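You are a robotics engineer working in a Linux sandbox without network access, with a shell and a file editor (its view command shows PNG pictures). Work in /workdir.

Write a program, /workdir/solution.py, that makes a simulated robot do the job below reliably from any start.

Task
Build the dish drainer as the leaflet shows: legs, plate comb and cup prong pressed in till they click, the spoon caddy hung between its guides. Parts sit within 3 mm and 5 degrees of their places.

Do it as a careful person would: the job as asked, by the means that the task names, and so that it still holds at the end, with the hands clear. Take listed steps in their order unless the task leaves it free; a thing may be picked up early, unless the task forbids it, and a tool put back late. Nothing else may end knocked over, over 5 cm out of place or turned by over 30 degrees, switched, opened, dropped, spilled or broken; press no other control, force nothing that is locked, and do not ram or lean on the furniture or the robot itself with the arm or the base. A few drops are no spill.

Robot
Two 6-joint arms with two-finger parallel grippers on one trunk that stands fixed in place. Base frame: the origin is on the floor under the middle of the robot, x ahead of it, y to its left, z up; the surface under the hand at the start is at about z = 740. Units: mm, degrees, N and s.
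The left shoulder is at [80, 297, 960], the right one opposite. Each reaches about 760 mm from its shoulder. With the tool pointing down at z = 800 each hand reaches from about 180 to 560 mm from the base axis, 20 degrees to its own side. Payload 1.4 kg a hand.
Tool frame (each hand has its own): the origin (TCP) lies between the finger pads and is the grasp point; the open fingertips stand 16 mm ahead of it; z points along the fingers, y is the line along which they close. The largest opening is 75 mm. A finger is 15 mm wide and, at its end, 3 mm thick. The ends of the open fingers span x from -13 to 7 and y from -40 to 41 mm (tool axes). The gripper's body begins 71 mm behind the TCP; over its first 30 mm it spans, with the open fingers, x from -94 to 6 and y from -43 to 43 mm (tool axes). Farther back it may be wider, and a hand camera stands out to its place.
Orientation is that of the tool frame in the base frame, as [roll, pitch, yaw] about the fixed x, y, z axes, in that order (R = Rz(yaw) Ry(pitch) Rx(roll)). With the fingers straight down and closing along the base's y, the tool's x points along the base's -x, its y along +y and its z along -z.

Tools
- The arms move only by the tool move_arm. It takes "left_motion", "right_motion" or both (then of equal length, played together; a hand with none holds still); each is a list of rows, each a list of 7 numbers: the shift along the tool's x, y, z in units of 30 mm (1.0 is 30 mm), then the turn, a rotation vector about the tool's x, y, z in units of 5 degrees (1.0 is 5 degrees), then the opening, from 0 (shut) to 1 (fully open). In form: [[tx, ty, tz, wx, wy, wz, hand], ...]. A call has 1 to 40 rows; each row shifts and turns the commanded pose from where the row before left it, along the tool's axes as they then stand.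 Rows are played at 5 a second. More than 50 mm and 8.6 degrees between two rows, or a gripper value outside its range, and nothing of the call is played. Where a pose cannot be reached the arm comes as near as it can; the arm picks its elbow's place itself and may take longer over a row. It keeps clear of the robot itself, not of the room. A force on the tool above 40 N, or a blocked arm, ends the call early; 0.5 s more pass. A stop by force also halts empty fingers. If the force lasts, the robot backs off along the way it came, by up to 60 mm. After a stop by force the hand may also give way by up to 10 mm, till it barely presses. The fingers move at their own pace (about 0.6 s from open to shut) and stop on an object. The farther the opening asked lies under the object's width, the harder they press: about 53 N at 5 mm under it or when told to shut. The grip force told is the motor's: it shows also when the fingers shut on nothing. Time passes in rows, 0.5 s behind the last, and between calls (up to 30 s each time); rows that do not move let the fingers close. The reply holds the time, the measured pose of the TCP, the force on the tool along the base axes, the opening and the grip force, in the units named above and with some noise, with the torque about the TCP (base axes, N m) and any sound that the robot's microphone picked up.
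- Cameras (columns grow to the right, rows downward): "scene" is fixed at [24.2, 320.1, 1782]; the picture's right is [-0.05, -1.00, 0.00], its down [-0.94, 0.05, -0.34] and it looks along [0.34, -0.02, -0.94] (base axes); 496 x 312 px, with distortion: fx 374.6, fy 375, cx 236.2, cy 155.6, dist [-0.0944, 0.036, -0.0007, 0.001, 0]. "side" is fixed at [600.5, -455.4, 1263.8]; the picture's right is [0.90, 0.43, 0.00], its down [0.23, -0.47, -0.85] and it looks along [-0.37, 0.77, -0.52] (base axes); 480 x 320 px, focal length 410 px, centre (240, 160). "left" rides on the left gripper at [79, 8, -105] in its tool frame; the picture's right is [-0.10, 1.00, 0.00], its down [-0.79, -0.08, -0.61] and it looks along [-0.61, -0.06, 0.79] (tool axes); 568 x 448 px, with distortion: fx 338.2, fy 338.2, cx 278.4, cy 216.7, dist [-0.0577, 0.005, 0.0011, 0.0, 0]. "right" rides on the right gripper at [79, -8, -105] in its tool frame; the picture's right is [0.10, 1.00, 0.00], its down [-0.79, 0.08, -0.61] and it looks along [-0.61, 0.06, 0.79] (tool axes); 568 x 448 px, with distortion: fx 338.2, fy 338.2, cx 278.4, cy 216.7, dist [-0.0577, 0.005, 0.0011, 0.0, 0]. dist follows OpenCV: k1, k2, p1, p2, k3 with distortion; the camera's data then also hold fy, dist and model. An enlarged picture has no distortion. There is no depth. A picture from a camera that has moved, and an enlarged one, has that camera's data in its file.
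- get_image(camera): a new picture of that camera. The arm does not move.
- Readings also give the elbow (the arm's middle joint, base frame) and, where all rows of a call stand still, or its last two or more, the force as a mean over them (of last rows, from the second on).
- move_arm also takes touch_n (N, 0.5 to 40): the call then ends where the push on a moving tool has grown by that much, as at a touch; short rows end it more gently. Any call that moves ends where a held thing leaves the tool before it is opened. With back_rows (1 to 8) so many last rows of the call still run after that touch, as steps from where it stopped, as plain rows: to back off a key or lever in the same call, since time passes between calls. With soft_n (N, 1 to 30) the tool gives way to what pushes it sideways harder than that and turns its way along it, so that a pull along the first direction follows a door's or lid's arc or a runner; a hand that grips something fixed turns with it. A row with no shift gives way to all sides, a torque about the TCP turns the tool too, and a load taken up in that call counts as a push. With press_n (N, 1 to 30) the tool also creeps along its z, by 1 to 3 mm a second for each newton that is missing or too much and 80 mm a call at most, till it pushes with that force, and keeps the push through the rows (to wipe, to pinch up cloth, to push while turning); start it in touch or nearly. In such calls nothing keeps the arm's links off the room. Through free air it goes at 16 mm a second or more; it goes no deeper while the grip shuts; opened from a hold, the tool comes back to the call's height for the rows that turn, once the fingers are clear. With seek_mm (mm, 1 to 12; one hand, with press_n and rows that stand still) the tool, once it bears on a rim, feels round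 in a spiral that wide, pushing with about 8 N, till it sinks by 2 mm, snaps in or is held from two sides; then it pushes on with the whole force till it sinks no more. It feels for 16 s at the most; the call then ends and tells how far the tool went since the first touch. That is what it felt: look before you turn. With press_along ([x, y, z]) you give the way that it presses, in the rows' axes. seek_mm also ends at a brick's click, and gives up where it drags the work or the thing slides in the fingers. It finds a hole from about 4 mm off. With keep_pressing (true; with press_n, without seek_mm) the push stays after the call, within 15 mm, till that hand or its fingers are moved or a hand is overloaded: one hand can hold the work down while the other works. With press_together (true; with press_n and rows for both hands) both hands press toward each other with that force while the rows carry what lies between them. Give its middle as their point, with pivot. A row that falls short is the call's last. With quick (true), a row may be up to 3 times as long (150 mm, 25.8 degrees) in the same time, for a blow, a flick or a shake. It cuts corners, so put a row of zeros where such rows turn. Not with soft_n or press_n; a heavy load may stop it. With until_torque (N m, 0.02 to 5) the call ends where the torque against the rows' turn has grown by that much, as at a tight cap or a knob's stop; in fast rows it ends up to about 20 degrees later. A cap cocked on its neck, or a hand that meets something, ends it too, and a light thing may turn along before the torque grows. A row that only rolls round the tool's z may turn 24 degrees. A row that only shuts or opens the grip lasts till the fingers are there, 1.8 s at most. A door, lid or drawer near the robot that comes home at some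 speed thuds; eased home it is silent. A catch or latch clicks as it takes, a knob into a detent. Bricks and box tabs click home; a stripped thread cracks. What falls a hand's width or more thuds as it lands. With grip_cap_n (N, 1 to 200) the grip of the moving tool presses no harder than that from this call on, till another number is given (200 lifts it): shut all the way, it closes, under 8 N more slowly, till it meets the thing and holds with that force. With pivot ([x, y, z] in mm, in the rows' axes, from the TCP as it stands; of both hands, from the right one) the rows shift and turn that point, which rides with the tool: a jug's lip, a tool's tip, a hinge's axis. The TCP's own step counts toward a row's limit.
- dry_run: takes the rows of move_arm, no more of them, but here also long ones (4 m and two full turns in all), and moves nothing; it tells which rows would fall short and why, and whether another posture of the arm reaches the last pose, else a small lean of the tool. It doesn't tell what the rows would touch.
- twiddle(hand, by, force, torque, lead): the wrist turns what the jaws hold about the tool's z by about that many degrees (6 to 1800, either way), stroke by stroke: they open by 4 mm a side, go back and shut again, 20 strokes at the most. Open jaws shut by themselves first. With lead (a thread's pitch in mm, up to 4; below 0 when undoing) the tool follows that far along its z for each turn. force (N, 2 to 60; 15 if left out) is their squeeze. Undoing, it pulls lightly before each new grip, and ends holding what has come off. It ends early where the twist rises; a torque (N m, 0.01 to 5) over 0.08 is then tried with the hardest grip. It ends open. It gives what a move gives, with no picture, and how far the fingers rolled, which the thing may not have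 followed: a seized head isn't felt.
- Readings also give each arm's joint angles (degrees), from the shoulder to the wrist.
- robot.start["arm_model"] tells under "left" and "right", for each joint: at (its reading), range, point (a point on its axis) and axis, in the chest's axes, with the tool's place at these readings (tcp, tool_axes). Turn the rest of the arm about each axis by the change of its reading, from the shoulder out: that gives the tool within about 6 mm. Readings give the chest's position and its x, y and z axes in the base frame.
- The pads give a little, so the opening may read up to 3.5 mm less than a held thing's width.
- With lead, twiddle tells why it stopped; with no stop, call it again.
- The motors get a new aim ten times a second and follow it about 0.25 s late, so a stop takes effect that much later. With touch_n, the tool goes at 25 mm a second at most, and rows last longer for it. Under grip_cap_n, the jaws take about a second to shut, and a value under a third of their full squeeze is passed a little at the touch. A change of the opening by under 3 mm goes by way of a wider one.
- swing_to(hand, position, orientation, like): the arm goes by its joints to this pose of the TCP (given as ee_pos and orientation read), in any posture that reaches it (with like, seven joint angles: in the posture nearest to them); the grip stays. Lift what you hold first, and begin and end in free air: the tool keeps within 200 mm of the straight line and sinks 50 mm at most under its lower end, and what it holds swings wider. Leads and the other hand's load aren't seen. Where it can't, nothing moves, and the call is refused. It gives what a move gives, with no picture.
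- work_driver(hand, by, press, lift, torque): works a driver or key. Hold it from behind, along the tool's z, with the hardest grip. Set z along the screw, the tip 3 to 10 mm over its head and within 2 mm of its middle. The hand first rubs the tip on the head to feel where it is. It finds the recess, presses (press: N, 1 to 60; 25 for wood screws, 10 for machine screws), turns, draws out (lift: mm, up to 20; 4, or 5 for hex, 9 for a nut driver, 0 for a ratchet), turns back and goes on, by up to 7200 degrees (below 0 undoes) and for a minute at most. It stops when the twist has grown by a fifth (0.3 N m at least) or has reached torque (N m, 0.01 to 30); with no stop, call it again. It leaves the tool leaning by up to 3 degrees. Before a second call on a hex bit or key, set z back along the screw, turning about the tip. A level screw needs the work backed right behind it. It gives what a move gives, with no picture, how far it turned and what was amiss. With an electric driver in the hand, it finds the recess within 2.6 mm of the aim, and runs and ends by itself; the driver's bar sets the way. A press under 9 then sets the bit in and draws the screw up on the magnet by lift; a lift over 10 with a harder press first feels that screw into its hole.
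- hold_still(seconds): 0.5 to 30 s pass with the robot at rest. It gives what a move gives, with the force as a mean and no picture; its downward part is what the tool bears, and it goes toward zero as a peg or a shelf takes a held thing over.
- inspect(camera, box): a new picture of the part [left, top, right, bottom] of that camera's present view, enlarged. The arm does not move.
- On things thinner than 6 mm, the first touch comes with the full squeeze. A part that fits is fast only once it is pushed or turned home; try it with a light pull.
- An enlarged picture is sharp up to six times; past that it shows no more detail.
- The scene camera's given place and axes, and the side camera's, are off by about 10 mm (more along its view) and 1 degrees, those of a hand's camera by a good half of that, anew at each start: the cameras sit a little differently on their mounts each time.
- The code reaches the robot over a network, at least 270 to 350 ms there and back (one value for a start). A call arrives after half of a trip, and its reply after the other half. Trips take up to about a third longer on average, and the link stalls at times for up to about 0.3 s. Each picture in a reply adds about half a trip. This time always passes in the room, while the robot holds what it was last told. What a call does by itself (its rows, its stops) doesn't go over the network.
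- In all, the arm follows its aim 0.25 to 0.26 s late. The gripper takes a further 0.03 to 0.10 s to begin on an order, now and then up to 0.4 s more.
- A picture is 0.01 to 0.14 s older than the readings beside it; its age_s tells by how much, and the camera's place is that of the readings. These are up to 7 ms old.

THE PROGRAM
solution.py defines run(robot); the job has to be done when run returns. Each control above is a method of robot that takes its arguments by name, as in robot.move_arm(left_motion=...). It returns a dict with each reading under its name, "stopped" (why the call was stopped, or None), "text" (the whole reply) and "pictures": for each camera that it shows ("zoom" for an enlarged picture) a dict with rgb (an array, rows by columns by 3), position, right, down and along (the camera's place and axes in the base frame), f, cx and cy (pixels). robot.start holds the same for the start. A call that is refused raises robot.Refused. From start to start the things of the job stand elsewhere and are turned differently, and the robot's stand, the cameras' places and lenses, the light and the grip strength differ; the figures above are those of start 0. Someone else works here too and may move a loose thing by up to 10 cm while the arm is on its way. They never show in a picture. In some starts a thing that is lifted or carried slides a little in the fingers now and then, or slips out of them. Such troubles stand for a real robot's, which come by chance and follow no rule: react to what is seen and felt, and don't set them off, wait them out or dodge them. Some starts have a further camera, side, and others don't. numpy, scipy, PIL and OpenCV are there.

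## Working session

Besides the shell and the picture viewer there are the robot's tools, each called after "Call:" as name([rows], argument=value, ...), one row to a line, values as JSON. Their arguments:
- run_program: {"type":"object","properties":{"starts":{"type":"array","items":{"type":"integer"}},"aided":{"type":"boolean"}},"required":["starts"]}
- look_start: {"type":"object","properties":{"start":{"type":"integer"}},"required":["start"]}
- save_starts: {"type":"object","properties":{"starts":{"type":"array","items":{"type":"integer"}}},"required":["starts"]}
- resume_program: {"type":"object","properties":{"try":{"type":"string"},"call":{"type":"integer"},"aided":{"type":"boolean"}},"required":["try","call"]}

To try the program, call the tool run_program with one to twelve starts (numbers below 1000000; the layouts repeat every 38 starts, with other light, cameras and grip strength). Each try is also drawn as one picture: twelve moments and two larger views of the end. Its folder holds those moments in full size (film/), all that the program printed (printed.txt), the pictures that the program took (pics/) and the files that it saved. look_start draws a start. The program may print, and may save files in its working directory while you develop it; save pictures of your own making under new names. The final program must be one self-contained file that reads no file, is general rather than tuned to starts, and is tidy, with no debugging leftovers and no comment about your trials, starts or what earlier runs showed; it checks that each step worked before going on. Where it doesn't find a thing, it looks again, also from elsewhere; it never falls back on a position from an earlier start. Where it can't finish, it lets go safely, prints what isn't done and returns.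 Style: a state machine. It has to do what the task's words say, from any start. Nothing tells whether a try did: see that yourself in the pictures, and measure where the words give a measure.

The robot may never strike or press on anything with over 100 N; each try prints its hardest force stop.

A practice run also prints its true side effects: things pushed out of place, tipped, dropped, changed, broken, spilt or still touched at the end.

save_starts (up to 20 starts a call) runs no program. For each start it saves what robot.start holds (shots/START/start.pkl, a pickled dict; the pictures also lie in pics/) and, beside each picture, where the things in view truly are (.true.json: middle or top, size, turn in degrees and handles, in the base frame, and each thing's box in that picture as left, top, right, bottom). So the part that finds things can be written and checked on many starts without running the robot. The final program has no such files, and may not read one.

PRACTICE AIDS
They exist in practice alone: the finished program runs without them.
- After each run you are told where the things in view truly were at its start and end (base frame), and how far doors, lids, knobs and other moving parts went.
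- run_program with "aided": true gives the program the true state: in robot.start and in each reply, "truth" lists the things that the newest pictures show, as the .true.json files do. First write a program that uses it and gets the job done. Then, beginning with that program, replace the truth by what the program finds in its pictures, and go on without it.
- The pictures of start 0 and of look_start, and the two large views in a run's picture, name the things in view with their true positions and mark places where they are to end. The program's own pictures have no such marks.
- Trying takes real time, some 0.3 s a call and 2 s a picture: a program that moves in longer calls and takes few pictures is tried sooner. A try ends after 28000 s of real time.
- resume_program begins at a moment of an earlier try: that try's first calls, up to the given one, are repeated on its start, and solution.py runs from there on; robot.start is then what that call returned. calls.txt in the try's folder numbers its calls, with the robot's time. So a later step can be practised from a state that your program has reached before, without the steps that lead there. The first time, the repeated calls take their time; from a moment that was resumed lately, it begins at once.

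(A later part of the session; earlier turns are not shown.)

```bash
cd /workdir; cat src/g_scene.py src/h_find.py
```

```text
# -------------------------------------------------------------------------------------------------------- looking

class Scene:
    """The arms, cameras and things, and the looking that keeps them up to date."""

    FIT_NOISE = np.diag(np.square([0.15, 0.15, 0.25, 0.08, 0.08, 0.05]))
    SURE, SEEN, GONE = 0.55, 0.36, 0.3      # scores of a fit

    def __init__(self, robot):
        self.robot, self.belief = robot, Belief()
        self.arms = [Arm(self.belief, robot, hand) for hand in SIDE]
        pictures = {name: robot.start['pictures'].get(name) or self.picture(name) for name in ('scene', *SIDE)}
        for arm in self.arms:
            arm.camera = Camera(self.belief, arm.hand, pictures[arm.hand], arm)
        self.overhead = Camera(self.belief, 'scene', pictures['scene'])
        self.things = [Thing(self.belief, name) for name in
                       ('tray', 'leaflet', 'basket', 'pan', 'comb', 'caddy', 'prong', 'leg', 'leg', 'leg', 'leg')]
        self.tray, self.leaflet, self.basket, self.pan, self.comb, self.caddy, self.prong, *self.legs = self.things
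        self.large, self.inserts = self.things[:4], [self.comb, self.prong, self.caddy]
        self.parts = self.legs + [self.basket] + self.inserts       # in the leaflet's order

    def goals(self, part):
        """The places (support, seat) where a part belongs."""
        if part.name == 'leg':
            return [(self.pan, socket) for socket in SOCKETS]
        if part is self.basket:
            return [(self.pan, BASKET_SEAT @ turn) for turn in self.pan.kind.turns if all(leg.fitted for leg in self.legs)]
        return [(self.basket, BASKET_PLACES[part.name])] if part.name in BASKET_PLACES and self.basket.fitted else []

    def join_stand(self):
        """Once all legs are in, the pan and they are seen as one thing."""
        if all(leg.fitted and leg in self.things for leg in self.legs):
            self.things, self.pan.shape = self.large + [self.comb, self.caddy, self.prong], stand_shape()

    def free_seats(self, part):
        """The places made for a part, those on the tray too, that no other part is in."""
        others = [thing.pose()[:3, 3] for thing in self.things if thing.found and thing.kind is part.kind and thing is not part]
        return [(support, seat) for support, seat in [(self.tray, holder) for holder in HOLDERS if part.name == 'leg'] + self.goals(part)
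                if support.found and all(norm((support.pose() @ seat)[:3, 3] - other) > 15 for other in others)]

    def sits_at(self, part, support, seat):
        """Whether the part is within what the job allows of this place. The basket hides the pan, but height and
        tilt tell: it comes down level only on the legs' pins."""
        middle = shift(*part.shape.centre)
        off = to_move(inv(pose_on(support, seat) @ middle) @ part.pose() @ middle)
        off /= (12, 12, 2.8, 1.5, 1.2, 4.5) if part is self.basket else (2.8, 2.8, 2.8, 4.5, 4.5, 4.5)
        return part.parent is support and norm(off.reshape(2, 3)).max() < 1

    def picture(self, name):
        return self.robot.get_image(camera=name)['pictures'][name]

    def view(self, camera, point=None, radius=0.0):
        """A picture, enlarged round the point if one is given. One taken since the arms last moved will do."""
        moment = max(arm.reply['time'] for arm in self.arms)
        if camera.moment != moment:
            camera.moment, camera.views = moment, []
        lens, corners, suitable = camera.lens, None, [view for view in camera.views if view.f[0] < 1.05 * camera.lens.f[0]]
        if point is not None:
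            seen = apply(inv(camera.pose()), point)
            half = max(radius * lens.f[0] * norm(seen) / max(seen[2], 1) ** 2, lens.size[1] / 12)
            if lens.shows(seen) and half < lens.size[1] / 2.4:
                middle = np.clip(lens.project(seen), half, lens.size - half)
                corners = np.r_[middle - half, middle + half].astype(int).tolist()
                suitable = [view for view in camera.views if view.f[0] > 0.35 * lens.f[0] * lens.size[1] / half
                            and view.shows(seen + 0.6 * radius * np.array([(1, 1, 0), (-1, -1, 0)])).all()]
        if not suitable:
            suitable = [View(self.robot.inspect(camera=camera.name, box=corners)['pictures']['zoom'] if corners
                             else self.picture(camera.name))]
            camera.views += suitable
        return suitable[-1]

    def blockers(self, camera, thing):
        """What may hide the thing. The basket's slats would be mistaken for its edges, so it hides all behind it."""
        basket = self.basket
        within = thing in self.inserts and (thing.holder() or thing.parent is basket or basket.covers(thing.centre()))
        bodies = [(Body([basket.shape.bounds]), basket.pose(), 1.5) if other is basket and not within else
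                  (other.shape, other.pose(), -0.5 if other in self.large else 0.7)
                  for other in self.things if other.found and other is not thing]
        bodies += [(body, pose, 0.5) for arm in self.arms for body, pose in arm.bodies(camera)]
        return [(body, inv(camera.pose()) @ pose, margin) for body, pose, margin in bodies]

    def doubt(self, camera, frame):
        """The covariance of a frame's pose as the camera sees it."""
        slope = self.belief.sensitivity(frame, camera)
        cov = slope @ self.belief.cov @ slope.T + self.FIT_NOISE
        if camera is self.overhead:     # from that far, depth and tilt hardly show
            sight = apply(inv(frame.pose()), camera.pose()[:3, 3]) / 150
            cov += block_diag(np.outer(sight, sight), 0.1 * (np.eye(3) - np.outer(sight, sight) / (sight @ sight)))
        return cov

    def fit(self, camera, view, thing, slack=0):
        return fit_shape(view, thing.shape, inv(camera.pose()) @ thing.pose(), self.doubt(camera, thing) + slack,
                         self.blockers(camera, thing))

    def accept(self, camera, frame, fit):
        move = to_move(inv(frame.pose()) @ camera.pose() @ fit.pose)
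        self.belief.learn(self.belief.sensitivity(frame, camera), self.doubt(camera, frame), move, fit.information)

    def observe(self, camera, view, thing):
        """True if the picture shows the thing about where it should be, False if not, None if it can't tell.
        The thing is taken to have shifted a little where that fits clearly better."""
        best, best_slack = self.fit(camera, view, thing), None
        if best is None:
            return None
        in_own_hand = thing.holder() is not None and thing.holder() is camera.parent
        if thing.holder():
            shifts = [(2, 2, 3, 3), (5, 6, 10, 6)] if in_own_hand else []
        elif thing in self.large:
            shifts = [(2, 0.2, 0.1, 1)] if best.amount > 60 else []
        else:
            shifts = [] if thing.fitted else [(2.5, 0.5, 1, 2)]
        for sigmas in shifts[:1 + (best.score < self.SURE)]:
            slack = thing.spread(*sigmas)
            fit = self.fit(camera, view, thing, slack)
            still_shown = min(1.1 * fit.amount / (best.amount + 1), 1)
            if fit.score * still_shown > max(best.score, self.SEEN) + 0.04 + luck(fit):
                best, best_slack = fit, slack
        if best.score < self.SEEN + luck(best):
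            return False if best.score < min(self.SEEN - luck(best), self.GONE - 0.05 * in_own_hand) else None
        if best_slack is not None:
            thing.unsettle(best_slack)
        thing.looks += in_own_hand
        if thing.looks <= 3 or not in_own_hand:
            self.accept(camera, thing, best)
        return True

    def observe_all(self, camera, view, target=None):
        """Observes all that a hand sees, a held thing first, then by how much shows of each. Small things other
        than the target are left out while they could be mistaken for each other."""
        def rank(thing):
            points = apply(inv(camera.pose()) @ thing.pose(), thing.shape.cloud[::7])
            hidden = gripper_body(round(camera.parent.width), False).hides(apply(camera.local, points), camera.local[:3, 3])
            return thing.holder() is not None, (view.shows(points) & ~hidden).mean() * thing.shape.radius

        return {thing: self.observe(camera, view, thing) for thing in sorted(self.things, key=rank, reverse=True)
                if thing.found and thing is not self.leaflet
                and (thing is target or thing in self.large or np.trace(self.doubt(camera, thing)[:3, :3]) < 150)}

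    def check(self, *things, around=None):
        """Observes things in a picture from overhead that is enlarged round the first of them, or round a point."""
        view = self.view(self.overhead, things[0].centre() if around is None else around, things[0].shape.radius + 25)
        return {thing: self.observe(self.overhead, view, thing) for thing in things}

    def loose(self):
        """The things that can get elsewhere by themselves; the basket stands for all that it is built up with."""
        return [thing for thing in self.things if not thing.holder() and not (thing.fitted and FITTINGS[thing.name].clicks)
                and not (thing is self.pan and self.basket.fitted)]

    def missing(self):
        return [thing for thing in self.things if not thing.found and thing is not self.leaflet]

    def see_fingers(self, arm, view):
        """Finds the fingers in a picture of the hand's own camera, which tells how that camera sits."""
        fingers = Shape(finger_solids(FINGER, arm.width), 1.5, outline_only=True)
        fit = fit_shape(view, fingers, inv(arm.camera.local), self.doubt(arm.camera, arm), ())
        if fit is not None and fit.score > self.SEEN:
            self.accept(arm.camera, arm, fit._replace(information=fit.information / 2))
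# -------------------------------------------------------------------------------------------------------- finding

Guess = namedtuple('Guess', 'parent local sigmas')
Candidate = namedtuple('Candidate', 'worth guess view pose', defaults=(0.0, None, None, None))


class Finder:
    """Finds things whose place isn't known: patches of their colour are tried against their shape."""

    CERTAIN, LIKELY = 0.87, 0.72    # worths of a candidate

    def __init__(self, scene):
        self.scene = scene

    def unexplained(self, camera, view, thing):
        """Where the picture has the thing's colour and no known thing accounts for that."""
        alike = view.likeness(thing.kind.colour)
        for other in self.scene.things:
            colours = {thing.kind.colour, other.kind.colour}
            similar = len(colours) == 1 or colours == {'grey', 'white'} and thing.name != 'leg' or other.name == 'leaflet'
            if similar and other.found and other is not thing and not (thing.fitted and other is thing.parent):
                alike *= 1 - view.silhouette(other.shape.solids, inv(camera.pose()) @ other.pose())
        for body, pose in (piece for arm in self.scene.arms for piece in arm.bodies(camera)):
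            alike *= 1 - view.silhouette(body.solids, inv(camera.pose()) @ pose)
        return alike

    def patches(self, camera, thing):
        """The likeliest places (x, y, floor): the thing's colour in a patch of its size, and not round about."""
        basket, grid, found = self.scene.basket, ground_grid(thing.shape.radius / 10), []
        floors = [(TABLE + BASKET_SEAT[2, 3] * thing.fitted, True)]
        if thing is basket and self.scene.goals(basket):
            floors.append((TABLE + BASKET_SEAT[2, 3] + 13, self.scene.pan.covers(grid)))    # on top of the pins
        if thing in self.scene.inserts and basket.found:
            floors.append((basket.pose()[2, 3] + 5, basket.covers(grid)))
        self.scene.view(camera)
        maps = [(view, self.unexplained(camera, view, thing)) for view in sorted(camera.views, key=lambda view: view.f[0])]
        for floor, allowed in floors:
            points = apply(inv(camera.pose()), grid + (0, 0, floor + 0.7 * thing.shape.centre[2]))
            ground = np.zeros(grid.shape[:2], np.float32)
            for view, alike in maps:
                ground = np.where(view.shows(points), sample(alike, view.project(points)), ground)
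            around = [ndimage.shift(cv2.blur(ground, (3, 3)), (11 * np.cos(a), 11 * np.sin(a)), order=0, mode='nearest')
                      for a in np.arange(16) * np.pi / 8]
            blobs = (cv2.GaussianBlur(ground, (0, 0), 3.5) - np.sort(around, axis=0)[9:13].mean(0)) * allowed
            found += [(value, *grid[row, column, :2], floor) for value, (column, row) in peaks(blobs, 4, 5) if value > 0.03]
        return [place for _, *place in sorted(found, reverse=True)[:4]]

    def guesses(self, camera, view, thing, x, y, floor):
        """The ways of resting near a place in which the thing's edges suit the picture best."""
        scene, back, rated = self.scene, inv(camera.pose()), []
        blockers = scene.blockers(camera, thing)
        if thing.shape.radius < 100 and (scene.tray.covers((x, y, TABLE)) or scene.pan.covers((x, y, TABLE))):
            floor = max(floor, TABLE + 4)
        for rest in thing.kind.rests:
            sigmas = (5, 3, 6, 8) if tilt_of(rest) or floor > TABLE + 75 else (5, 0.3, 0.1, 6)
            for yaw in yaws_of(thing.kind, rest, 7.5 if thing.shape.radius > 100 else 15):
                pose = resting(thing.shape, rest, x, y, floor, yaw)
                match = yaw < 360 / MARKS.get(thing.name, (1,))[0] and Match(view, thing.shape, back @ pose, blockers)
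                if match and match.amount > LEAST_EDGE:
                    pixels = view.project(apply(back, apply(pose, thing.shape.centre) + np.eye(3, k=-1)))
                    slope = (pixels[1:] - pixels[0]).T
                    size = thing.shape.radius * norm(slope.T).max()
                    rated += [(value, Guess(None, shift(*np.linalg.solve(slope, way)) @ pose, sigmas))
                              for value, way in match.slide(0.6 * size, int(np.clip(size / 40, 2, 5)), 1)]
        return [guess for _, guess in sorted(rated, key=lambda pair: -pair[0])[:6]]

    def rate(self, camera, view, thing, guess, former):
        """What the guess is worth, by its edges and by how much more of its colour is within its outline than outside."""
        thing.put(guess.parent, guess.local, *guess.sigmas)
        fit, thing.found = self.scene.fit(camera, view, thing), False
        if fit is None or fit.score < self.scene.SEEN + 1.5 * luck(fit):
            return Candidate()
        alike, inside = self.unexplained(camera, view, thing), view.silhouette(thing.shape.solids, fit.pose)
        near = cv2.dilate(inside, np.ones((3, 3)), iterations=2 + int(np.sqrt(inside.sum()) / 12)) - inside
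        agreement = (alike * inside).sum() / (inside.sum() + 1) - (alike * near).sum() / (near.sum() + 1)
        turn = self.turn_by_marks(camera, view, thing, fit.pose, former) if thing.name in MARKS else np.eye(4)
        if turn is None or agreement < 0.1:
            return Candidate()
        usual = 0.1 * (guess.parent is not None) - 0.04 * (tilt_of(guess.local) > 45)
        worth = fit.score + min(agreement, 0.3) + 0.1 * agreement + usual
        return Candidate(worth, guess._replace(local=guess.local @ turn), view, fit.pose @ turn)

    def turn_by_marks(self, camera, view, thing, pose, former):
        """The turn that puts the thing's marks where the picture has them. Where that isn't clear, the one that comes
        nearest to its former pose, if it had one."""
        count, colour, marks = MARKS[thing.name]
        log = np.log(view.smooth + 4)
        tint = cv2.dilate(log[..., 1] - log[..., 0] if colour == 'teal' else view.likeness(colour), np.ones((5, 5)))
        turns = [rot(2, 360 * k / count) for k in range(count)]
        shown = [sample(tint, view.project(apply(pose @ turn, marks))).min() for turn in turns]
        if np.diff(np.sort(shown))[-1] > 0.1:
            return turns[np.argmax(shown)]
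        return None if former is None else max(turns, key=lambda turn: np.trace(inv(former) @ camera.pose() @ pose @ turn))

    def find(self, camera, thing):
        """Looks closely at the thing's seats, then at what may be it in the whole picture. True if it is found."""
        scene, best = self.scene, Candidate()
        former, thing.found = thing.pose(), False
        known = former if former[2, 3] > 0 else None
        for support, seat in [] if thing.fitted else scene.free_seats(thing):
            if best.worth < self.CERTAIN:
                view = scene.view(camera, apply(support.pose() @ seat, thing.shape.centre), thing.shape.radius + 15)
                best = max(best, self.rate(camera, view, thing, Guess(support, seat, (0.7, 1, 1.5, 1)), known), key=first)
        for x, y, floor in self.patches(camera, thing) if best.worth < self.CERTAIN else ():
            if best.worth < self.CERTAIN:
                view = scene.view(camera, (x, y, floor + thing.shape.centre[2]), thing.shape.radius + 30)
                best = max([best] + [self.rate(camera, view, thing, guess, known)
                                     for guess in self.guesses(camera, view, thing, x, y, floor)], key=first)
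        if best.worth > self.LIKELY:
            self.adopt(camera, thing, best)
        else:
            thing.put(None, former, 5, 1, 1, 3)
            thing.found = False
        return thing.found

    def adopt(self, camera, thing, candidate):
        """A guess that came from the picture itself says nothing of where the thing is; the fit alone does."""
        scene, (parent, local, (sideways, up, tilt, turn)) = self.scene, candidate.guess
        thing.put(parent, local, sideways if parent else 100, up, tilt, turn if parent else 30)
        scene.accept(camera, thing, refine(candidate.view, thing.shape, inv(camera.pose()) @ thing.pose(),
                                           scene.doubt(camera, thing), scene.blockers(camera, thing), candidate.pose, 1))
        thing.ambiguous = parent is None and thing.name in LOOKALIKES
        if thing not in scene.large and parent is None and scene.tray.covers(thing.centre()):
            thing.ride_on(scene.tray, 0, 0, 0, 0)

    def rate_lookalikes(self, camera, thing):
        """How much an enlarged picture speaks for each of the ways round that look alike from afar."""
        scene, seen = self.scene, inv(camera.pose()) @ thing.pose()
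        view, blockers = scene.view(camera, thing.centre(), thing.shape.radius + 15), scene.blockers(camera, thing)
        cov = scene.doubt(camera, thing) + thing.spread(3, 3, 4, 4)
        fits = [fit_shape(view, thing.shape, seen @ turn, adjoint(inv(turn)) @ cov @ adjoint(inv(turn)).T, blockers)
                for turn in LOOKALIKES[thing.name]]
        return np.array([fit.score for fit in fits]) * min(fit.amount for fit in fits) if all(fits) else 0
```

```bash
cd /workdir; cat src/i_plan.py
```

```text
# ------------------------------------------------------------------------------------------------------- planning

HOVER = 90.0    # how far over a grasp or a place the hand comes and goes

# One carry: the arm, its grasp on the part as it now stands, and where the part goes, on which support.
Carry = namedtuple('Carry', 'cost arm grasp support seat final')


def strain(joints, margin=3):
    """How awkward a posture is; infinite where the arm can't take it with so many degrees to spare."""
    _, _, elbow, pitch, bend, roll = np.moveaxis(joints, -1, 0)
    possible = ((joints > JOINT_LOW + margin) & (joints < JOINT_HIGH - margin)).all(-1) & (elbow > 33 + margin)
    cost = (np.maximum(55 - elbow, 0) / 15) ** 2 + (np.maximum(pitch - 72, 0) / 10) ** 2 + (bend / 30) ** 2 + (roll / 80) ** 2
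    return np.where(possible, cost, np.inf)


def clearance(body, pose, cloud):
    """How far a body at this pose stays from the points and from the table."""
    points = apply(inv(pose), cloud)
    points = points[body.bounds.outside_by(points) < 40]
    return body.outside_by(points).min(initial=min(40, apply(pose, body.corners)[:, 2].min() - TABLE))


def trunk_gap(hand, joints, opening, lifts=(0,)):
    """How far the gripper stays from the robot's trunk at these readings, and when lifted by so much from there."""
    corners = apply(tool_pose(hand, joints), gripper_body(opening).corners)
    return TRUNK.outside_by(np.vstack([corners + (0, 0, lift) for lift in lifts])).min() - 10


class GraspCosts:
    """For each arm, pose of a part and grasp, the cost of having the hand there. Until an entry is checked for
    collisions it is only a lower bound."""

    def __init__(self, arms, part, poses, grasps, cloud):
        self.arms, self.part, self.poses, self.grasps, self.cloud = arms, part, np.array(poses), grasps, cloud
        self.holds = part.kind.turns @ np.array([grasp.pose for grasp in grasps])[:, None]
        margin, lift = (1, 40) if len(grasps) == 1 else (3, 60)     # a grasp yet to be made may turn out differently
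        batches = (self.poses[k:k + 50, None, None] @ self.holds for k in range(0, len(poses), 50))
        self.options = np.hstack([[strain(arm.joints_for(tools), margin)
                                   + 0.2 * strain(arm.joints_for(shift(z=lift) @ tools), margin) for arm in arms]
                                  for tools in batches])
        for k, grasp in enumerate(grasps):
            upward = (self.poses[:, None] @ self.holds[k])[..., 2, :]
            lowest = (upward[..., :3] @ gripper_body(grasp.opening).corners.T).min(-1) + upward[..., 3]
            self.options[:, :, k] += np.where(lowest > TABLE, grasp.cost / 2, np.inf)
        for arm, hold in part.failed_holds:
            if arm in arms:
                self.options[arms.index(arm)] += 4 * (norm((self.holds - hold) * (50, 50, 50, 1)).max(-1) < 11)
        self.costs, self.checked = self.options.min(-1), set()

    def turn(self, entry):
        return self.options[entry].argmin()

    def holds_up(self, entry):
        """Makes the cost of an entry (arm, pose, grasp) exact; False if that raised it notably."""
        before, arm, pose = self.costs[entry], self.arms[entry[0]], self.poses[entry[1]]
        cloud = np.vstack([self.cloud, apply(pose, self.part.shape.cloud)])
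        while (option := (*entry, self.turn(entry))) not in self.checked and np.isfinite(self.options[option]):
            self.checked.add(option)
            self.options[option] += self.tightness(arm, pose @ self.holds[option[2:]], self.grasps[entry[2]], cloud)
        self.costs[entry] = self.options[entry].min()
        return self.costs[entry] <= 1.2 * before

    def tightness(self, arm, tool, grasp, cloud):
        """The cost of having little room; that includes the room that the command needs for pressing."""
        joints = arm.joints_for(tool)
        gap = np.min([clearance(gripper_body(grasp.opening), tool, cloud),
                      trunk_gap(arm.hand, joints, grasp.opening, np.arange(-20, HOVER + 1, 10))])
        if not gap > 0.5:
            return np.inf
        bend = joint_torques(link_frames(arm.hand, joints)[:6], tool[:3, 3], (0, 0, -1)) / arm.STIFFNESS
        cramped = FITTINGS[self.part.name].clicks and sum(trunk_gap(arm.hand, joints + force * bend, grasp.opening) < 0
                                                          for force in (5, 10, 15, 20))
        return (max(7 - gap, 0) / 2.5) ** 2 + 4 * cramped

    def grasp(self, entry):
        return self.grasps[entry[2]]._replace(pose=self.holds[entry[2], self.turn(entry)])


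class Planner:
    RELAY = 8.0     # the cost of putting a part down on the way
    CELL = 2        # mm in the map of the table

    def __init__(self, scene):
        self.scene = scene
        self.table = np.zeros(ground_grid(self.CELL).shape[:2], np.uint8)   # where there is known to be table

    def cloud(self, without=None):
        return np.vstack([np.zeros((0, 3))] + [apply(thing.pose(), thing.shape.cloud) for thing in self.scene.things
                                               if thing.found and thing is not without])

    def cells(self, points):
        return (np.clip(points[..., :2], AREA[0], AREA[1] - self.CELL) - AREA[0]) / self.CELL

    def map_table(self, camera, view):
        """The table lies under and between the things, and goes on as far as the picture shows the same colour."""
        cloud, between = self.cloud(), np.zeros_like(self.table)
        cv2.fillConvexPoly(between, cv2.convexHull(self.cells(cloud[cloud[:, 2] < TABLE + 3]).astype(np.int32)), 1)
        points = apply(inv(camera.pose()), ground_grid(self.CELL) + (0, 0, TABLE))
        log = np.log(sample(view.smooth, view.project(points)) + 4)
        tint = cv2.blur(np.dstack([log[..., ::2] - log[..., 1:2], log[..., 1] / 5]), (3, 3))
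        bare = (between > 0) & ~np.any([thing.covers(ground_grid(self.CELL)) for thing in self.scene.large], axis=0)
        alike = (norm(tint - np.median(tint[bare], axis=0)) < 0.11) & view.shows(points)
        _, regions = cv2.connectedComponents(cv2.morphologyEx(alike | between, cv2.MORPH_OPEN, np.ones((7, 7))))
        whole = cv2.morphologyEx(np.uint8(regions == np.median(regions[between > 0])), cv2.MORPH_CLOSE, np.ones((25, 25)),
                                 borderValue=0)
        self.table = cv2.erode(whole, np.ones((15, 15))) | between

    def over_table(self, point):
        return sample(self.table, self.cells(point[:2] + 50 * np.array(QUADRANTS))).all()

    def spots(self, part, rests, step=15, most=1200):
        """Free places (support, seat) on the table, the tray or the pan; those nearest to both arms."""
        free, grid = self.table.copy(), ground_grid(step).reshape(-1, 3)
        free[tuple(self.cells(self.cloud(part)).astype(int).T[::-1])] = 0
        room = cv2.distanceTransform(free, cv2.DIST_L2, 5) * self.CELL
        grid, poses = grid[sample(room, self.cells(grid)) > 12], []
        for rest in rests:
            for yaw in yaws_of(part.kind, rest, 30):
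                pose = resting(part.shape, rest, 0, 0, TABLE, yaw)
                outline = np.unique(apply(pose, part.shape.cloud) * (1, 1, 0) // 4, axis=0) * 4 + 2
                poses += [shift(*point) @ pose for point in grid[sample(room, self.cells(grid[:, None] + outline)).min(1) > 9]]
        poses.sort(key=lambda pose: sum(norm(pose[:3, 3] - arm_base(hand)) for hand in SIDE))
        places = []
        for pose in poses[:most]:
            support = next((thing for thing in (self.scene.tray, self.scene.pan) if thing.covers(pose[:3, 3])), None)
            places.append((support, inv(support.pose()) @ shift(z=4) @ pose if support else pose))
        return places

    def stops(self, part):
        """The places where a part can be left standing; a leg needs a socket for that."""
        return self.scene.free_seats(part) if part.name == 'leg' else self.spots(part, part.kind.rests[:1])

    def costs(self, part, places, arms, grasps):
        return GraspCosts(arms, part, [pose_on(*place) for place in places], grasps, self.cloud(part))

    def surcharge(self, part, support, seat):
        """How awkward this place makes the later steps."""
        if part is not self.scene.basket:
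            return 0.0
        return sum(min(self.costs(later, [(support, seat @ BASKET_PLACES[later.name])], self.scene.arms,
                                  later.kind.grasps).costs.min(), 40) for later in self.scene.inserts)

    def next_carry(self, part, goals):
        """The first carry of the cheapest way to one of the goals, or None. It thinks of putting the part down on the
        way, and of rarer grasps, only where it sees no good way without."""
        grasps = part.kind.grasps
        best = self.cheapest(part, goals, [], grasps)
        if best is None or best.cost > 1.6 * self.RELAY:
            best = self.cheapest(part, goals, self.stops(part), grasps)
        if best is None:
            lying = self.spots(part, part.kind.rests[1:], 50, 250)
            best = self.cheapest(part, goals, self.stops(part) + lying, grasps + part.kind.rescues)
        return best

    def cheapest(self, part, goals, stops, grasps):
        """Finds the cost still to go from each place, backward from the goals; then checks the best way for
        collisions, and does that over till the best way holds up."""
        arms, places = self.scene.arms, goals + stops
        table = self.costs(part, places, arms, grasps)
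        if part.parent in arms:
            first_arms, pick = [part.parent], None
            width = round(part.parent.width)
            drop = self.costs(part, places, first_arms, [Grasp(inv(part.local), width, min(width + 14, 75), 0)])
        else:
            first_arms, pick, drop = arms, self.costs(part, [(None, part.pose())], arms, grasps), table
        ends = [self.surcharge(part, *goal) for goal in goals]
        ends = np.r_[ends - np.min(ends), np.full(len(stops), np.inf)]
        while True:
            to_go = [ends]
            for _ in range(3 * bool(stops)):
                onward = (table.costs + to_go[-1][:, None]).min(1, keepdims=True)
                to_go.append(np.where(np.isfinite(ends), ends, self.RELAY + (table.costs + onward).min((0, 2))))
            total = drop.costs + to_go.pop()[:, None] + (pick.costs if pick else 0)
            arm, place, grasp = entry = np.unravel_index(total.argmin(), total.shape)
            if np.isinf(total[entry]):
                return None
            checks = [(drop, entry)] + [(pick, (arm, 0, grasp))] * bool(pick)
            support, seat = places[place]
            carry = (Carry(total[entry], first_arms[arm], pick.grasp((arm, 0, grasp)), support, seat, place < len(goals)) if pick else
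                     Carry(total[entry], first_arms[arm], drop.grasps[0], support, seat @ part.kind.turns[drop.turn(entry)], place < len(goals)))
            while place >= len(goals):
                total = table.costs[:, place:place + 1] + table.costs + to_go.pop()[:, None]
                arm, later, grasp = np.unravel_index(total.argmin(), total.shape)
                checks += [(table, (arm, place, grasp)), (table, (arm, later, grasp))]
                place = later
            if all([costs.holds_up(entry) for costs, entry in checks]):
                return carry

    def route(self, arm, goal):
        """Joint angles to pass on the way to the goal, so that the hand and its load keep clear of the things."""
        cloud, start = self.cloud(arm.held), arm.joints
        opening = round(max(arm.width, arm.opening))
        bodies = [(gripper_body(opening), np.eye(4))]
        if arm.held:
            bodies.append((Body([arm.held.shape.bounds]), arm.held.local))

        def gap_at(joints):
            tool = shift(*arm.errors[:3]) @ tool_pose(arm.hand, joints + arm.joint_errors(arm.causes))
            return min([clearance(body, tool @ local, cloud) for body, local in bodies]
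                       + [trunk_gap(arm.hand, joints, opening) * 3 + 30])

        wanted, best = min(28, 0.8 * gap_at(start), 0.8 * gap_at(goal)), None
        for shoulder, elbow in ((0, 0), (5, 0), (10, 4), (16, 6), (20, 20), (28, 15), (35, 35)):
            lift = np.array([0, -shoulder, elbow, 0, 0, 0])
            corners = np.clip([start, start + lift, goal + lift, goal], JOINT_LOW + 1, JOINT_HIGH - 1)
            path = np.vstack([np.linspace(a, b, int(abs(b - a).max() / 3) + 2)[1:] for a, b in zip(corners, corners[1:])])
            gap = min(map(gap_at, path))
            if best is None or gap > best[0] + 1:
                best = gap, path
            if gap >= wanted:
                break
        return best[1]
```

```bash
cd /workdir; cat src/j_job.py
```

```text
# -------------------------------------------------------------------------------------------------------- the job

class Job:
    """The state machine. Each state is a method that returns the next state; a Setback leads to `recover`.

    survey -> search -> calibrate -> choose -> ... -> survey -> search -> choose -> finish
    For each part: choose -> approach -> grip -> carry -> seat [-> press [-> pull]] -> release -> choose
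    To hand it on: choose -> approach -> grip -> carry -> set_down -> release -> choose
    """

    MOST_ATTEMPTS = 12      # with one part
    MOST_LOWERINGS = 7      # in one attempt
    PRESS_FORCES = (4, 8, 12, 15, 18, 21, 23)

    def __init__(self, robot):
        self.scene, self.troubles = Scene(robot), (Setback, robot.Refused)
        self.finder, self.planner = Finder(self.scene), Planner(self.scene)
        self.overview = self.part = self.plan = self.arm = None
        self.calibrated = self.surveyed = False
        self.attempts, self.bad_looks = Counter(), 0

    def run(self):
        state = self.survey
        while state is not None and self.attempts[self.part] < self.MOST_ATTEMPTS + 8:
            try:
                state = state()
            except self.troubles as trouble:
                print(f'{state.__name__}: {trouble}')
                self.attempts[self.part] += 1
                if state in (self.approach, self.grip, self.carry, self.set_down, self.seat, self.pull):
                    self.part.failed_holds.append((self.arm, self.plan.grasp.pose))
                state = self.recover if self.attempts[self.part] < self.MOST_ATTEMPTS + 4 else self.finish
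        left = [part.name for part in self.scene.parts if not part.fitted]
        print('Not fitted: ' + ', '.join(left) if left else 'The dish drainer is built.')

    # ---- states

    def survey(self):
        """With the hands out of the way, checks on the things that are known and finds the others."""
        scene = self.scene
        for arm in scene.arms[::-1]:
            self.park(arm)
        self.overview = self.overview or scene.view(scene.overhead)
        for thing in scene.loose():
            if not thing.found or scene.check(thing)[thing] is False:
                thing.fitted &= thing is scene.basket
                self.finder.find(scene.overhead, thing)
        self.surveyed = True
        return self.search

    def search(self):
        """Looks with the hands' cameras for what wasn't found from overhead."""
        scene = self.scene
        for arm in scene.arms[::-1]:
            for x, y, heading in SEARCH_VIEWS[arm.hand]:
                if scene.missing() and not arm.held and self.face(arm, (x, y, TABLE), heading, 420):
                    scene.observe_all(arm.camera, scene.view(arm.camera))
                    for thing in scene.missing():
                        self.finder.find(arm.camera, thing)
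        if scene.missing():
            scene.basket.fitted &= scene.basket.found
            self.attempts[self.part] += 2
            raise Setback('not found: ' + ', '.join(thing.name for thing in scene.missing()))
        return self.examine if self.calibrated else self.calibrate

    def calibrate(self):
        """Each hand looks at its own fingers and at the things from several sides, which tells its arm's errors."""
        scene = self.scene
        left, right = scene.arms
        for arm, tour in ((right, (scene.tray, scene.tray, scene.tray, scene.pan)),
                          (left, (scene.basket, scene.pan, scene.pan, scene.tray))):
            for thing, heading, opening in zip(tour, (0, 50, -50, 0), (20, 75, 45, 45)):
                arm.opening = opening
                if self.face(arm, thing.centre(), heading, 340):
                    view = scene.view(arm.camera)
                    scene.see_fingers(arm, view)
                    scene.observe_all(arm.camera, view)
        self.planner.map_table(scene.overhead, self.overview)
        self.calibrated = True
        return self.examine

    def examine(self):
        """Looks from several sides at a newly found part that might lie another way round."""
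        scene = self.scene
        for part in (part for part in scene.parts if part.ambiguous):
            arm, votes = min(scene.arms, key=lambda arm: (bool(arm.held), norm(part.centre() - arm_base(arm.hand)))), 0
            arm.opening = 75
            for heading in (-50, 50, 0):
                if self.face(arm, part.centre(), heading, 300):
                    scene.observe_all(arm.camera, scene.view(arm.camera), part)
                    votes += self.finder.rate_lookalikes(arm.camera, part)
            part.turn_over(LOOKALIKES[part.name][np.argmax(votes)])
            scene.observe(arm.camera, scene.view(arm.camera, part.centre(), part.shape.radius + 15), part)
        return self.choose

    def choose(self):
        """Takes the leaflet's next step; with none left, it has everything looked over once more."""
        scene = self.scene
        scene.join_stand()
        for part in (scene.basket, scene.caddy):
            part.fitted = any(scene.sits_at(part, *goal) for goal in scene.goals(part))
        held = [arm.held for arm in scene.arms if arm.held]
        todo = held or [part for part in scene.parts if not part.fitted]
        if not todo:
            return self.finish if self.surveyed else self.survey
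        self.part = min([part for part in todo if part.kind is todo[0].kind],
                        key=lambda part: (tilt_of(part.pose()) > 45, norm(part.centre() - arm_base('left'))))
        if self.giving_up():
            return self.finish
        self.surveyed = False
        self.replan()
        return self.carry if held else self.approach

    def approach(self):
        """Brings the open fingers round the part, looking on the way that it is still there."""
        arm, part, grasp = self.arm, self.part, self.plan.grasp

        def goal(height=0.0):
            return shift(z=height) @ part.pose() @ grasp.pose

        arm.opening = grasp.opening
        planned = part.centre()
        self.go(arm, goal(HOVER))
        for height in (45, 12, None):
            if self.look().get(part) is False or norm(part.centre() - planned) > 15:
                raise Setback(f'the {part.name} is not where it was')
            if height:
                arm.line_to(goal(height))
        if not arm.lower(goal(), [(0, 0, 0)], 1.2) and abs(arm.miss(goal(), (0, 0, 0))[2]) > 4:
            raise Setback(f'the fingers do not get down to the {part.name}')
        return self.grip

    def grip(self):
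        """Shuts the fingers and lifts the part, unless it stands in its seat already and only needs pressing."""
        arm, part = self.arm, self.part
        arm.set_opening(0, 6)
        if not max(self.plan.grasp.width - 5, 0.8) < arm.width < self.plan.grasp.width + 4:
            raise Setback(f'the fingers shut to {arm.width} mm on the {part.name}')
        if part.parent:
            part.parent.jostle()
        part.ride_on(arm, 1.5, 0.4, 2, 2)
        arm.held, arm.sounds, self.bad_looks = part, '', 0
        if self.plan.final and self.fitting().clicks and norm(arm.miss(self.tool_at(0), self.feet())).max() < 7:
            return self.press
        arm.rise(HOVER)
        self.check_hold()
        return self.carry

    def carry(self):
        """Takes the part over its place, which is chosen anew for the way it really sits in the hand."""
        intended = self.plan
        self.replan()
        if intended.final and not self.plan.final:
            self.part.failed_holds.append((self.arm, intended.grasp.pose))
        if self.part is self.scene.basket and self.plan.support:    # the last clear view of the legs from overhead
            self.plan.support.unsettle(self.plan.support.spread(2, 0, 0, 0.6))
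            self.check_place()
        self.go(self.arm, self.tool_at(HOVER, -12 * self.fitting().wall))
        self.check_place()
        into_seat = any(support is self.plan.support and norm(seat[:3, 3] - self.plan.seat[:3, 3]) < 1
                        for support, seat in self.scene.free_seats(self.part))
        return self.seat if into_seat else self.set_down

    def set_down(self):
        """Puts the part down where one of the hands can take it on."""
        arm = self.arm
        arm.line_to(self.tool_at(16))
        self.check_hold()
        arm.lower(self.tool_at(4), self.feet(), 2.5)
        arm.lower(self.tool_at(-6), self.feet())
        if self.height() > 6:
            raise Setback(f'the {self.part.name} does not come down')
        return self.release

    def seat(self):
        """Lowers the part into its seat by sight. Where it comes to bear beside that, it is lifted and tried again."""
        arm, fitting, misses = self.arm, self.fitting(), []
        top, wall, tip = fitting.gates[0], fitting.wall, 2.5 * norm(fitting.wall)
        arm.line_to(self.tool_at(top + 32, -12 * wall, tip))
        self.check_place()
        while len(misses) < self.MOST_LOWERINGS:
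            aim = likeliest_aim(misses, wall, apply(inv(self.place()), arm_base(arm.hand))[:2])
            arm.line_to(self.tool_at(top + 16, -8 * wall, tip))
            self.check_place()
            arm.lower(self.tool_at(top + 8, aim - 2 * wall, tip), self.feet(), 1.5)
            self.look_closely()
            arm.lower(self.tool_at(top + 1.5, aim + 1.5 * wall, tip), self.feet(), 0.6 + norm(wall))
            for gate in fitting.gates[1:]:
                if not arm.lower(self.tool_at(top - 4), self.feet()):
                    break
                self.look_closely()
                arm.lower(self.tool_at(gate + 1.5, aim + wall * self.beside(arm.pose())), self.feet(), 0.6)
            else:
                arm.lower(self.tool_at(-4), self.feet())
            misses.append(self.beside(arm.touchdown))
            self.plan.support.jostle()
            self.check_hold()
            if self.clicked() or self.height() < fitting.entered:
                return self.press if fitting.clicks and self.plan.final else self.release
            arm.line_to(self.tool_at(top + 26, -4 * wall))
        raise Setback(f'the {self.part.name} does not go in')

    def press(self):
        """Presses harder and harder till the part has clicked and is home."""
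        arm, part, plan = self.arm, self.part, self.plan
        part.feel(plan.support, plan.seat, (0.5, 0.5, 30, 30, 30, 30))
        for force in self.PRESS_FORCES:
            with suppress(*self.troubles):      # far out, the arm gives up a high force as soon as it has reached it
                arm.push(self.tool_at(0), part.pose()[:3, 3], force)
            if self.clicked():
                arm.push(self.tool_at(0), part.pose()[:3, 3], 8)
                part.feel(plan.support, plan.seat, (0.3, 0.3, 0.5, 1, 1, 30))
                return self.release
        return self.pull

    def pull(self):
        """With no click heard, a light pull tells: a part that is fast stays down or takes its support along."""
        arm, part, scene, support = self.arm, self.part, self.scene, self.plan.support
        arm.push(self.tool_at(0), part.centre(), 0)
        self.check_hold()
        for _ in range(8):
            if self.height() < 5:
                arm.nudge((0, 0, 2.5, 0, 0, 0), part.centre())
        fit = scene.fit(arm.camera, scene.view(arm.camera), support, support.spread(2, 3, 2, 1))
        if fit is None or (inv(arm.camera.pose() @ fit.pose @ self.plan.seat) @ part.pose())[2, 3] > 2:
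            raise Setback(f'the {part.name} does not click')
        arm.lower(self.tool_at(-4), self.feet())
        return self.release

    def release(self):
        """Eases off, lets go, and looks that the part stays as it should."""
        arm, part, plan = self.arm, self.part, self.plan
        fast = self.fitting().clicks and (plan.final or self.clicked())
        arm.push(arm.pose(), part.centre(), 1)
        self.let_go(arm)
        part.ride_on(plan.support, 1.5, 2, 2, 1.5)
        on_pins = fast or plan.final and part is self.scene.basket
        part.feel(plan.support, plan.seat, np.full(6, 0.3) if on_pins else (30, 30, 1, 1, 1, 30))
        part.fitted = fast
        self.attempts[part] += 1
        if plan.support:
            plan.support.jostle()
        arm.rise(HOVER)
        if self.look().get(part) is False:
            raise Setback(f'the {part.name} did not stay where it was put')
        return self.choose

    def recover(self):
        """Gets the hands clear, keeping what they hold well; the survey then shows how things stand."""
        if self.holding() and self.clicked():
            return self.release
        if self.holding() and self.slipped_out():
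            self.forget_part()
        for arm in self.scene.arms:
            if not arm.held and arm.opening < 1:
                self.let_go(arm)
            if arm.pose()[2, 3] < TABLE + 200:
                arm.rise(HOVER)
        if self.holding() and self.bad_looks >= 2:
            return self.lay_down
        return self.finish if self.giving_up() else self.survey

    def lay_down(self):
        """Puts a part that is given up, or that sits in the hand in no known way, on a free spot by touch."""
        arm, part = self.arm, self.part
        spots = self.planner.spots(part, part.kind.rests[:1])
        with suppress(*self.troubles):
            self.replan([spot for spot in spots if spot[0]] or spots)     # within a rim, nothing rolls away
            self.go(arm, self.tool_at(HOVER))
        while arm.lower(shift(z=-40) @ arm.pose(), [(0, 0, 0)]):
            pass
        self.let_go(arm)
        self.forget_part()
        return self.recover

    def finish(self):
        """Takes the hands away, empty."""
        if self.holding():
            return self.lay_down
        for arm in self.scene.arms:
            self.park(arm)
        return None

    # ---- what the states share

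    def giving_up(self):
        return self.attempts[self.part] >= self.MOST_ATTEMPTS or self.attempts[None] >= 3

    def holding(self):
        return any(arm.held for arm in self.scene.arms)

    def replan(self, goals=None):
        """Plans the next carry toward one of the goals, which are the part's free places unless given."""
        part, scene = self.part, self.scene
        if goals is None:
            goals = [place for place in scene.free_seats(part) if place[0] is not scene.tray]
            if part.name == 'leg':
                goals = sorted(goals, key=lambda goal: norm(pose_on(*goal)[:3, 3] - arm_base('right')))[-1:]
        plan = goals and self.planner.next_carry(part, goals)
        if not plan:
            raise Setback(f'no way to take the {part.name} to its place')
        self.plan, self.arm = plan, plan.arm

    def fitting(self):
        return FITTINGS[self.part.name]

    def place(self):
        return pose_on(self.plan.support, self.plan.seat)

    def tool_at(self, height, offset=(0, 0), tip=0.0):
        """The tool's pose that has the held part this high over its place, its foot tipped away from the wall."""
        pivot = shift(*np.mean(self.fitting().feet, axis=0))
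        return shift(z=height) @ self.place() @ shift(*offset) @ pivot @ rot(0, -tip) @ inv(self.part.local @ pivot)

    def feet(self):
        return apply(self.part.local, self.fitting().feet)

    def height(self):
        return -self.arm.miss(self.tool_at(0), self.feet())[:, 2].min()

    def beside(self, tool):
        """How far the held part is beside its place with the tool at this pose, in that place's axes."""
        return (apply(inv(self.place()) @ tool, self.feet()) - self.fitting().feet).mean(0)[:2]

    def clicked(self):
        return 'snap' in self.arm.sounds or 'click' in self.arm.sounds

    def slipped_out(self):
        return self.arm.width < max(self.plan.grasp.width - 6, 0.8)

    def forget_part(self):
        self.part.ride_on(None, 0, 0, 0, 0)
        self.part.found, self.arm.held = False, None

    def look(self, *close_up):
        """Looks with the working hand's camera; tells for each thing whether it was seen."""
        return self.scene.observe_all(self.arm.camera, self.scene.view(self.arm.camera, *close_up), self.part)

    def look_closely(self):
        if self.part is self.scene.basket:
            self.check_place()
        else:
            feet = apply(self.place(), self.fitting().feet)
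            self.look(feet.mean(0) + (0, 0, 20), self.part.shape.radius)

    def check_hold(self):
        """Sees how the part sits in the hand, and against what lies under it."""
        if self.slipped_out():
            raise Setback(f'the {self.part.name} has slipped out')
        seen = self.look()
        self.bad_looks = self.bad_looks + 1 if seen.get(self.part) is False else 0
        if self.bad_looks:
            raise Setback(f'the {self.part.name} is not in the hand as it should be')
        return seen

    def check_place(self):
        """Also sees that the support is still there. The basket hides it from the hand, but not from overhead."""
        seen, support = self.check_hold(), self.plan.support
        if self.part is self.scene.basket and support:
            seen = self.scene.check(self.part, support, around=apply(self.place(), self.part.shape.centre))
        if seen.get(support) is False:
            raise Setback(f'the {support.name} is not where it was')

    def let_go(self, arm):
        arm.set_opening(min(arm.width + 12, 75))
        arm.held = None

    def go(self, arm, pose):
        for other in self.scene.arms:
            if other is not arm:
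                self.park(other)
        arm.travel(self.planner.route(arm, arm.joints_near(pose)))

    def park(self, arm):
        """Turns the arm to its own side; with a load, only as far as there is table under that."""
        side = SIDE[arm.hand]
        joints = solve_joints(arm.hand, pointing_down(95, 520 * side, 980, 80 * side, 10))
        if arm.held:
            turned = [np.r_[yaw, arm.joints[1:]] for yaw in np.linspace(45 * side, arm.joints[0], 12)]
            safe = [one for one in turned if self.planner.over_table(tool_pose(arm.hand, one)[:3, 3])]
            joints = safe[0] if safe else arm.joints
        if abs(joints - arm.joints).max() > 5:
            arm.travel(self.planner.route(arm, joints))

    def face(self, arm, point, heading, distance):
        """Brings the hand's camera to look at the point from a safe height. False if the arm can't."""
        dx, dy, _ = point - arm_base(arm.hand)
        cloud = self.planner.cloud()
        for lean in range(0, 60, 5):
            tool = pointing_down(0, 0, 0, np.degrees(np.arctan2(dy, dx)) + heading, lean)
            tool = shift(*point - apply(tool @ arm.camera.local, (0, -distance / 4, distance))) @ tool
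            joints = arm.joints_for(tool)
            if (np.isfinite(strain(joints)) and clearance(gripper_body(75), tool, cloud) > 35
                    and trunk_gap(arm.hand, joints, 75) > 10):
                self.go(arm, tool)
                return True
        return False


# Where each hand looks for a missing thing: x, y and the turn of the hand.
SEARCH_VIEWS = {'right': [(480, -200, 0), (420, 0, 0), (550, -300, 40), (350, -200, -30), (620, -100, -30)],
                'left': [(480, 550, 0), (480, 250, 0), (420, 0, 0), (400, 680, -30), (620, 400, 30), (330, 300, 0)]}


def likeliest_aim(misses, wall, to_arm):
    """Where, beside its seat as seen, a part is likeliest to go in, given where it didn't. A wall settles one axis.
    Sight is least sure along the arm, and a sinking hand tends to drift away from that."""
    free, (c, s) = 1 - abs(wall), to_arm / norm(to_arm)
    aims = np.mgrid[-6:6.1:0.2, -6:6.1:0.2].T.reshape(-1, 2) * free
    odds = np.exp(-np.hypot((aims @ (c, s) - 0.7) / 1.3, aims @ (-s, c) / 0.8))
    for miss in misses:
        odds *= 1 - 0.8 * np.exp(-(norm(aims - miss * free) / 1.8) ** 4)
    return aims[odds.argmax()]


def run(robot):
    Job(robot).run()
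```

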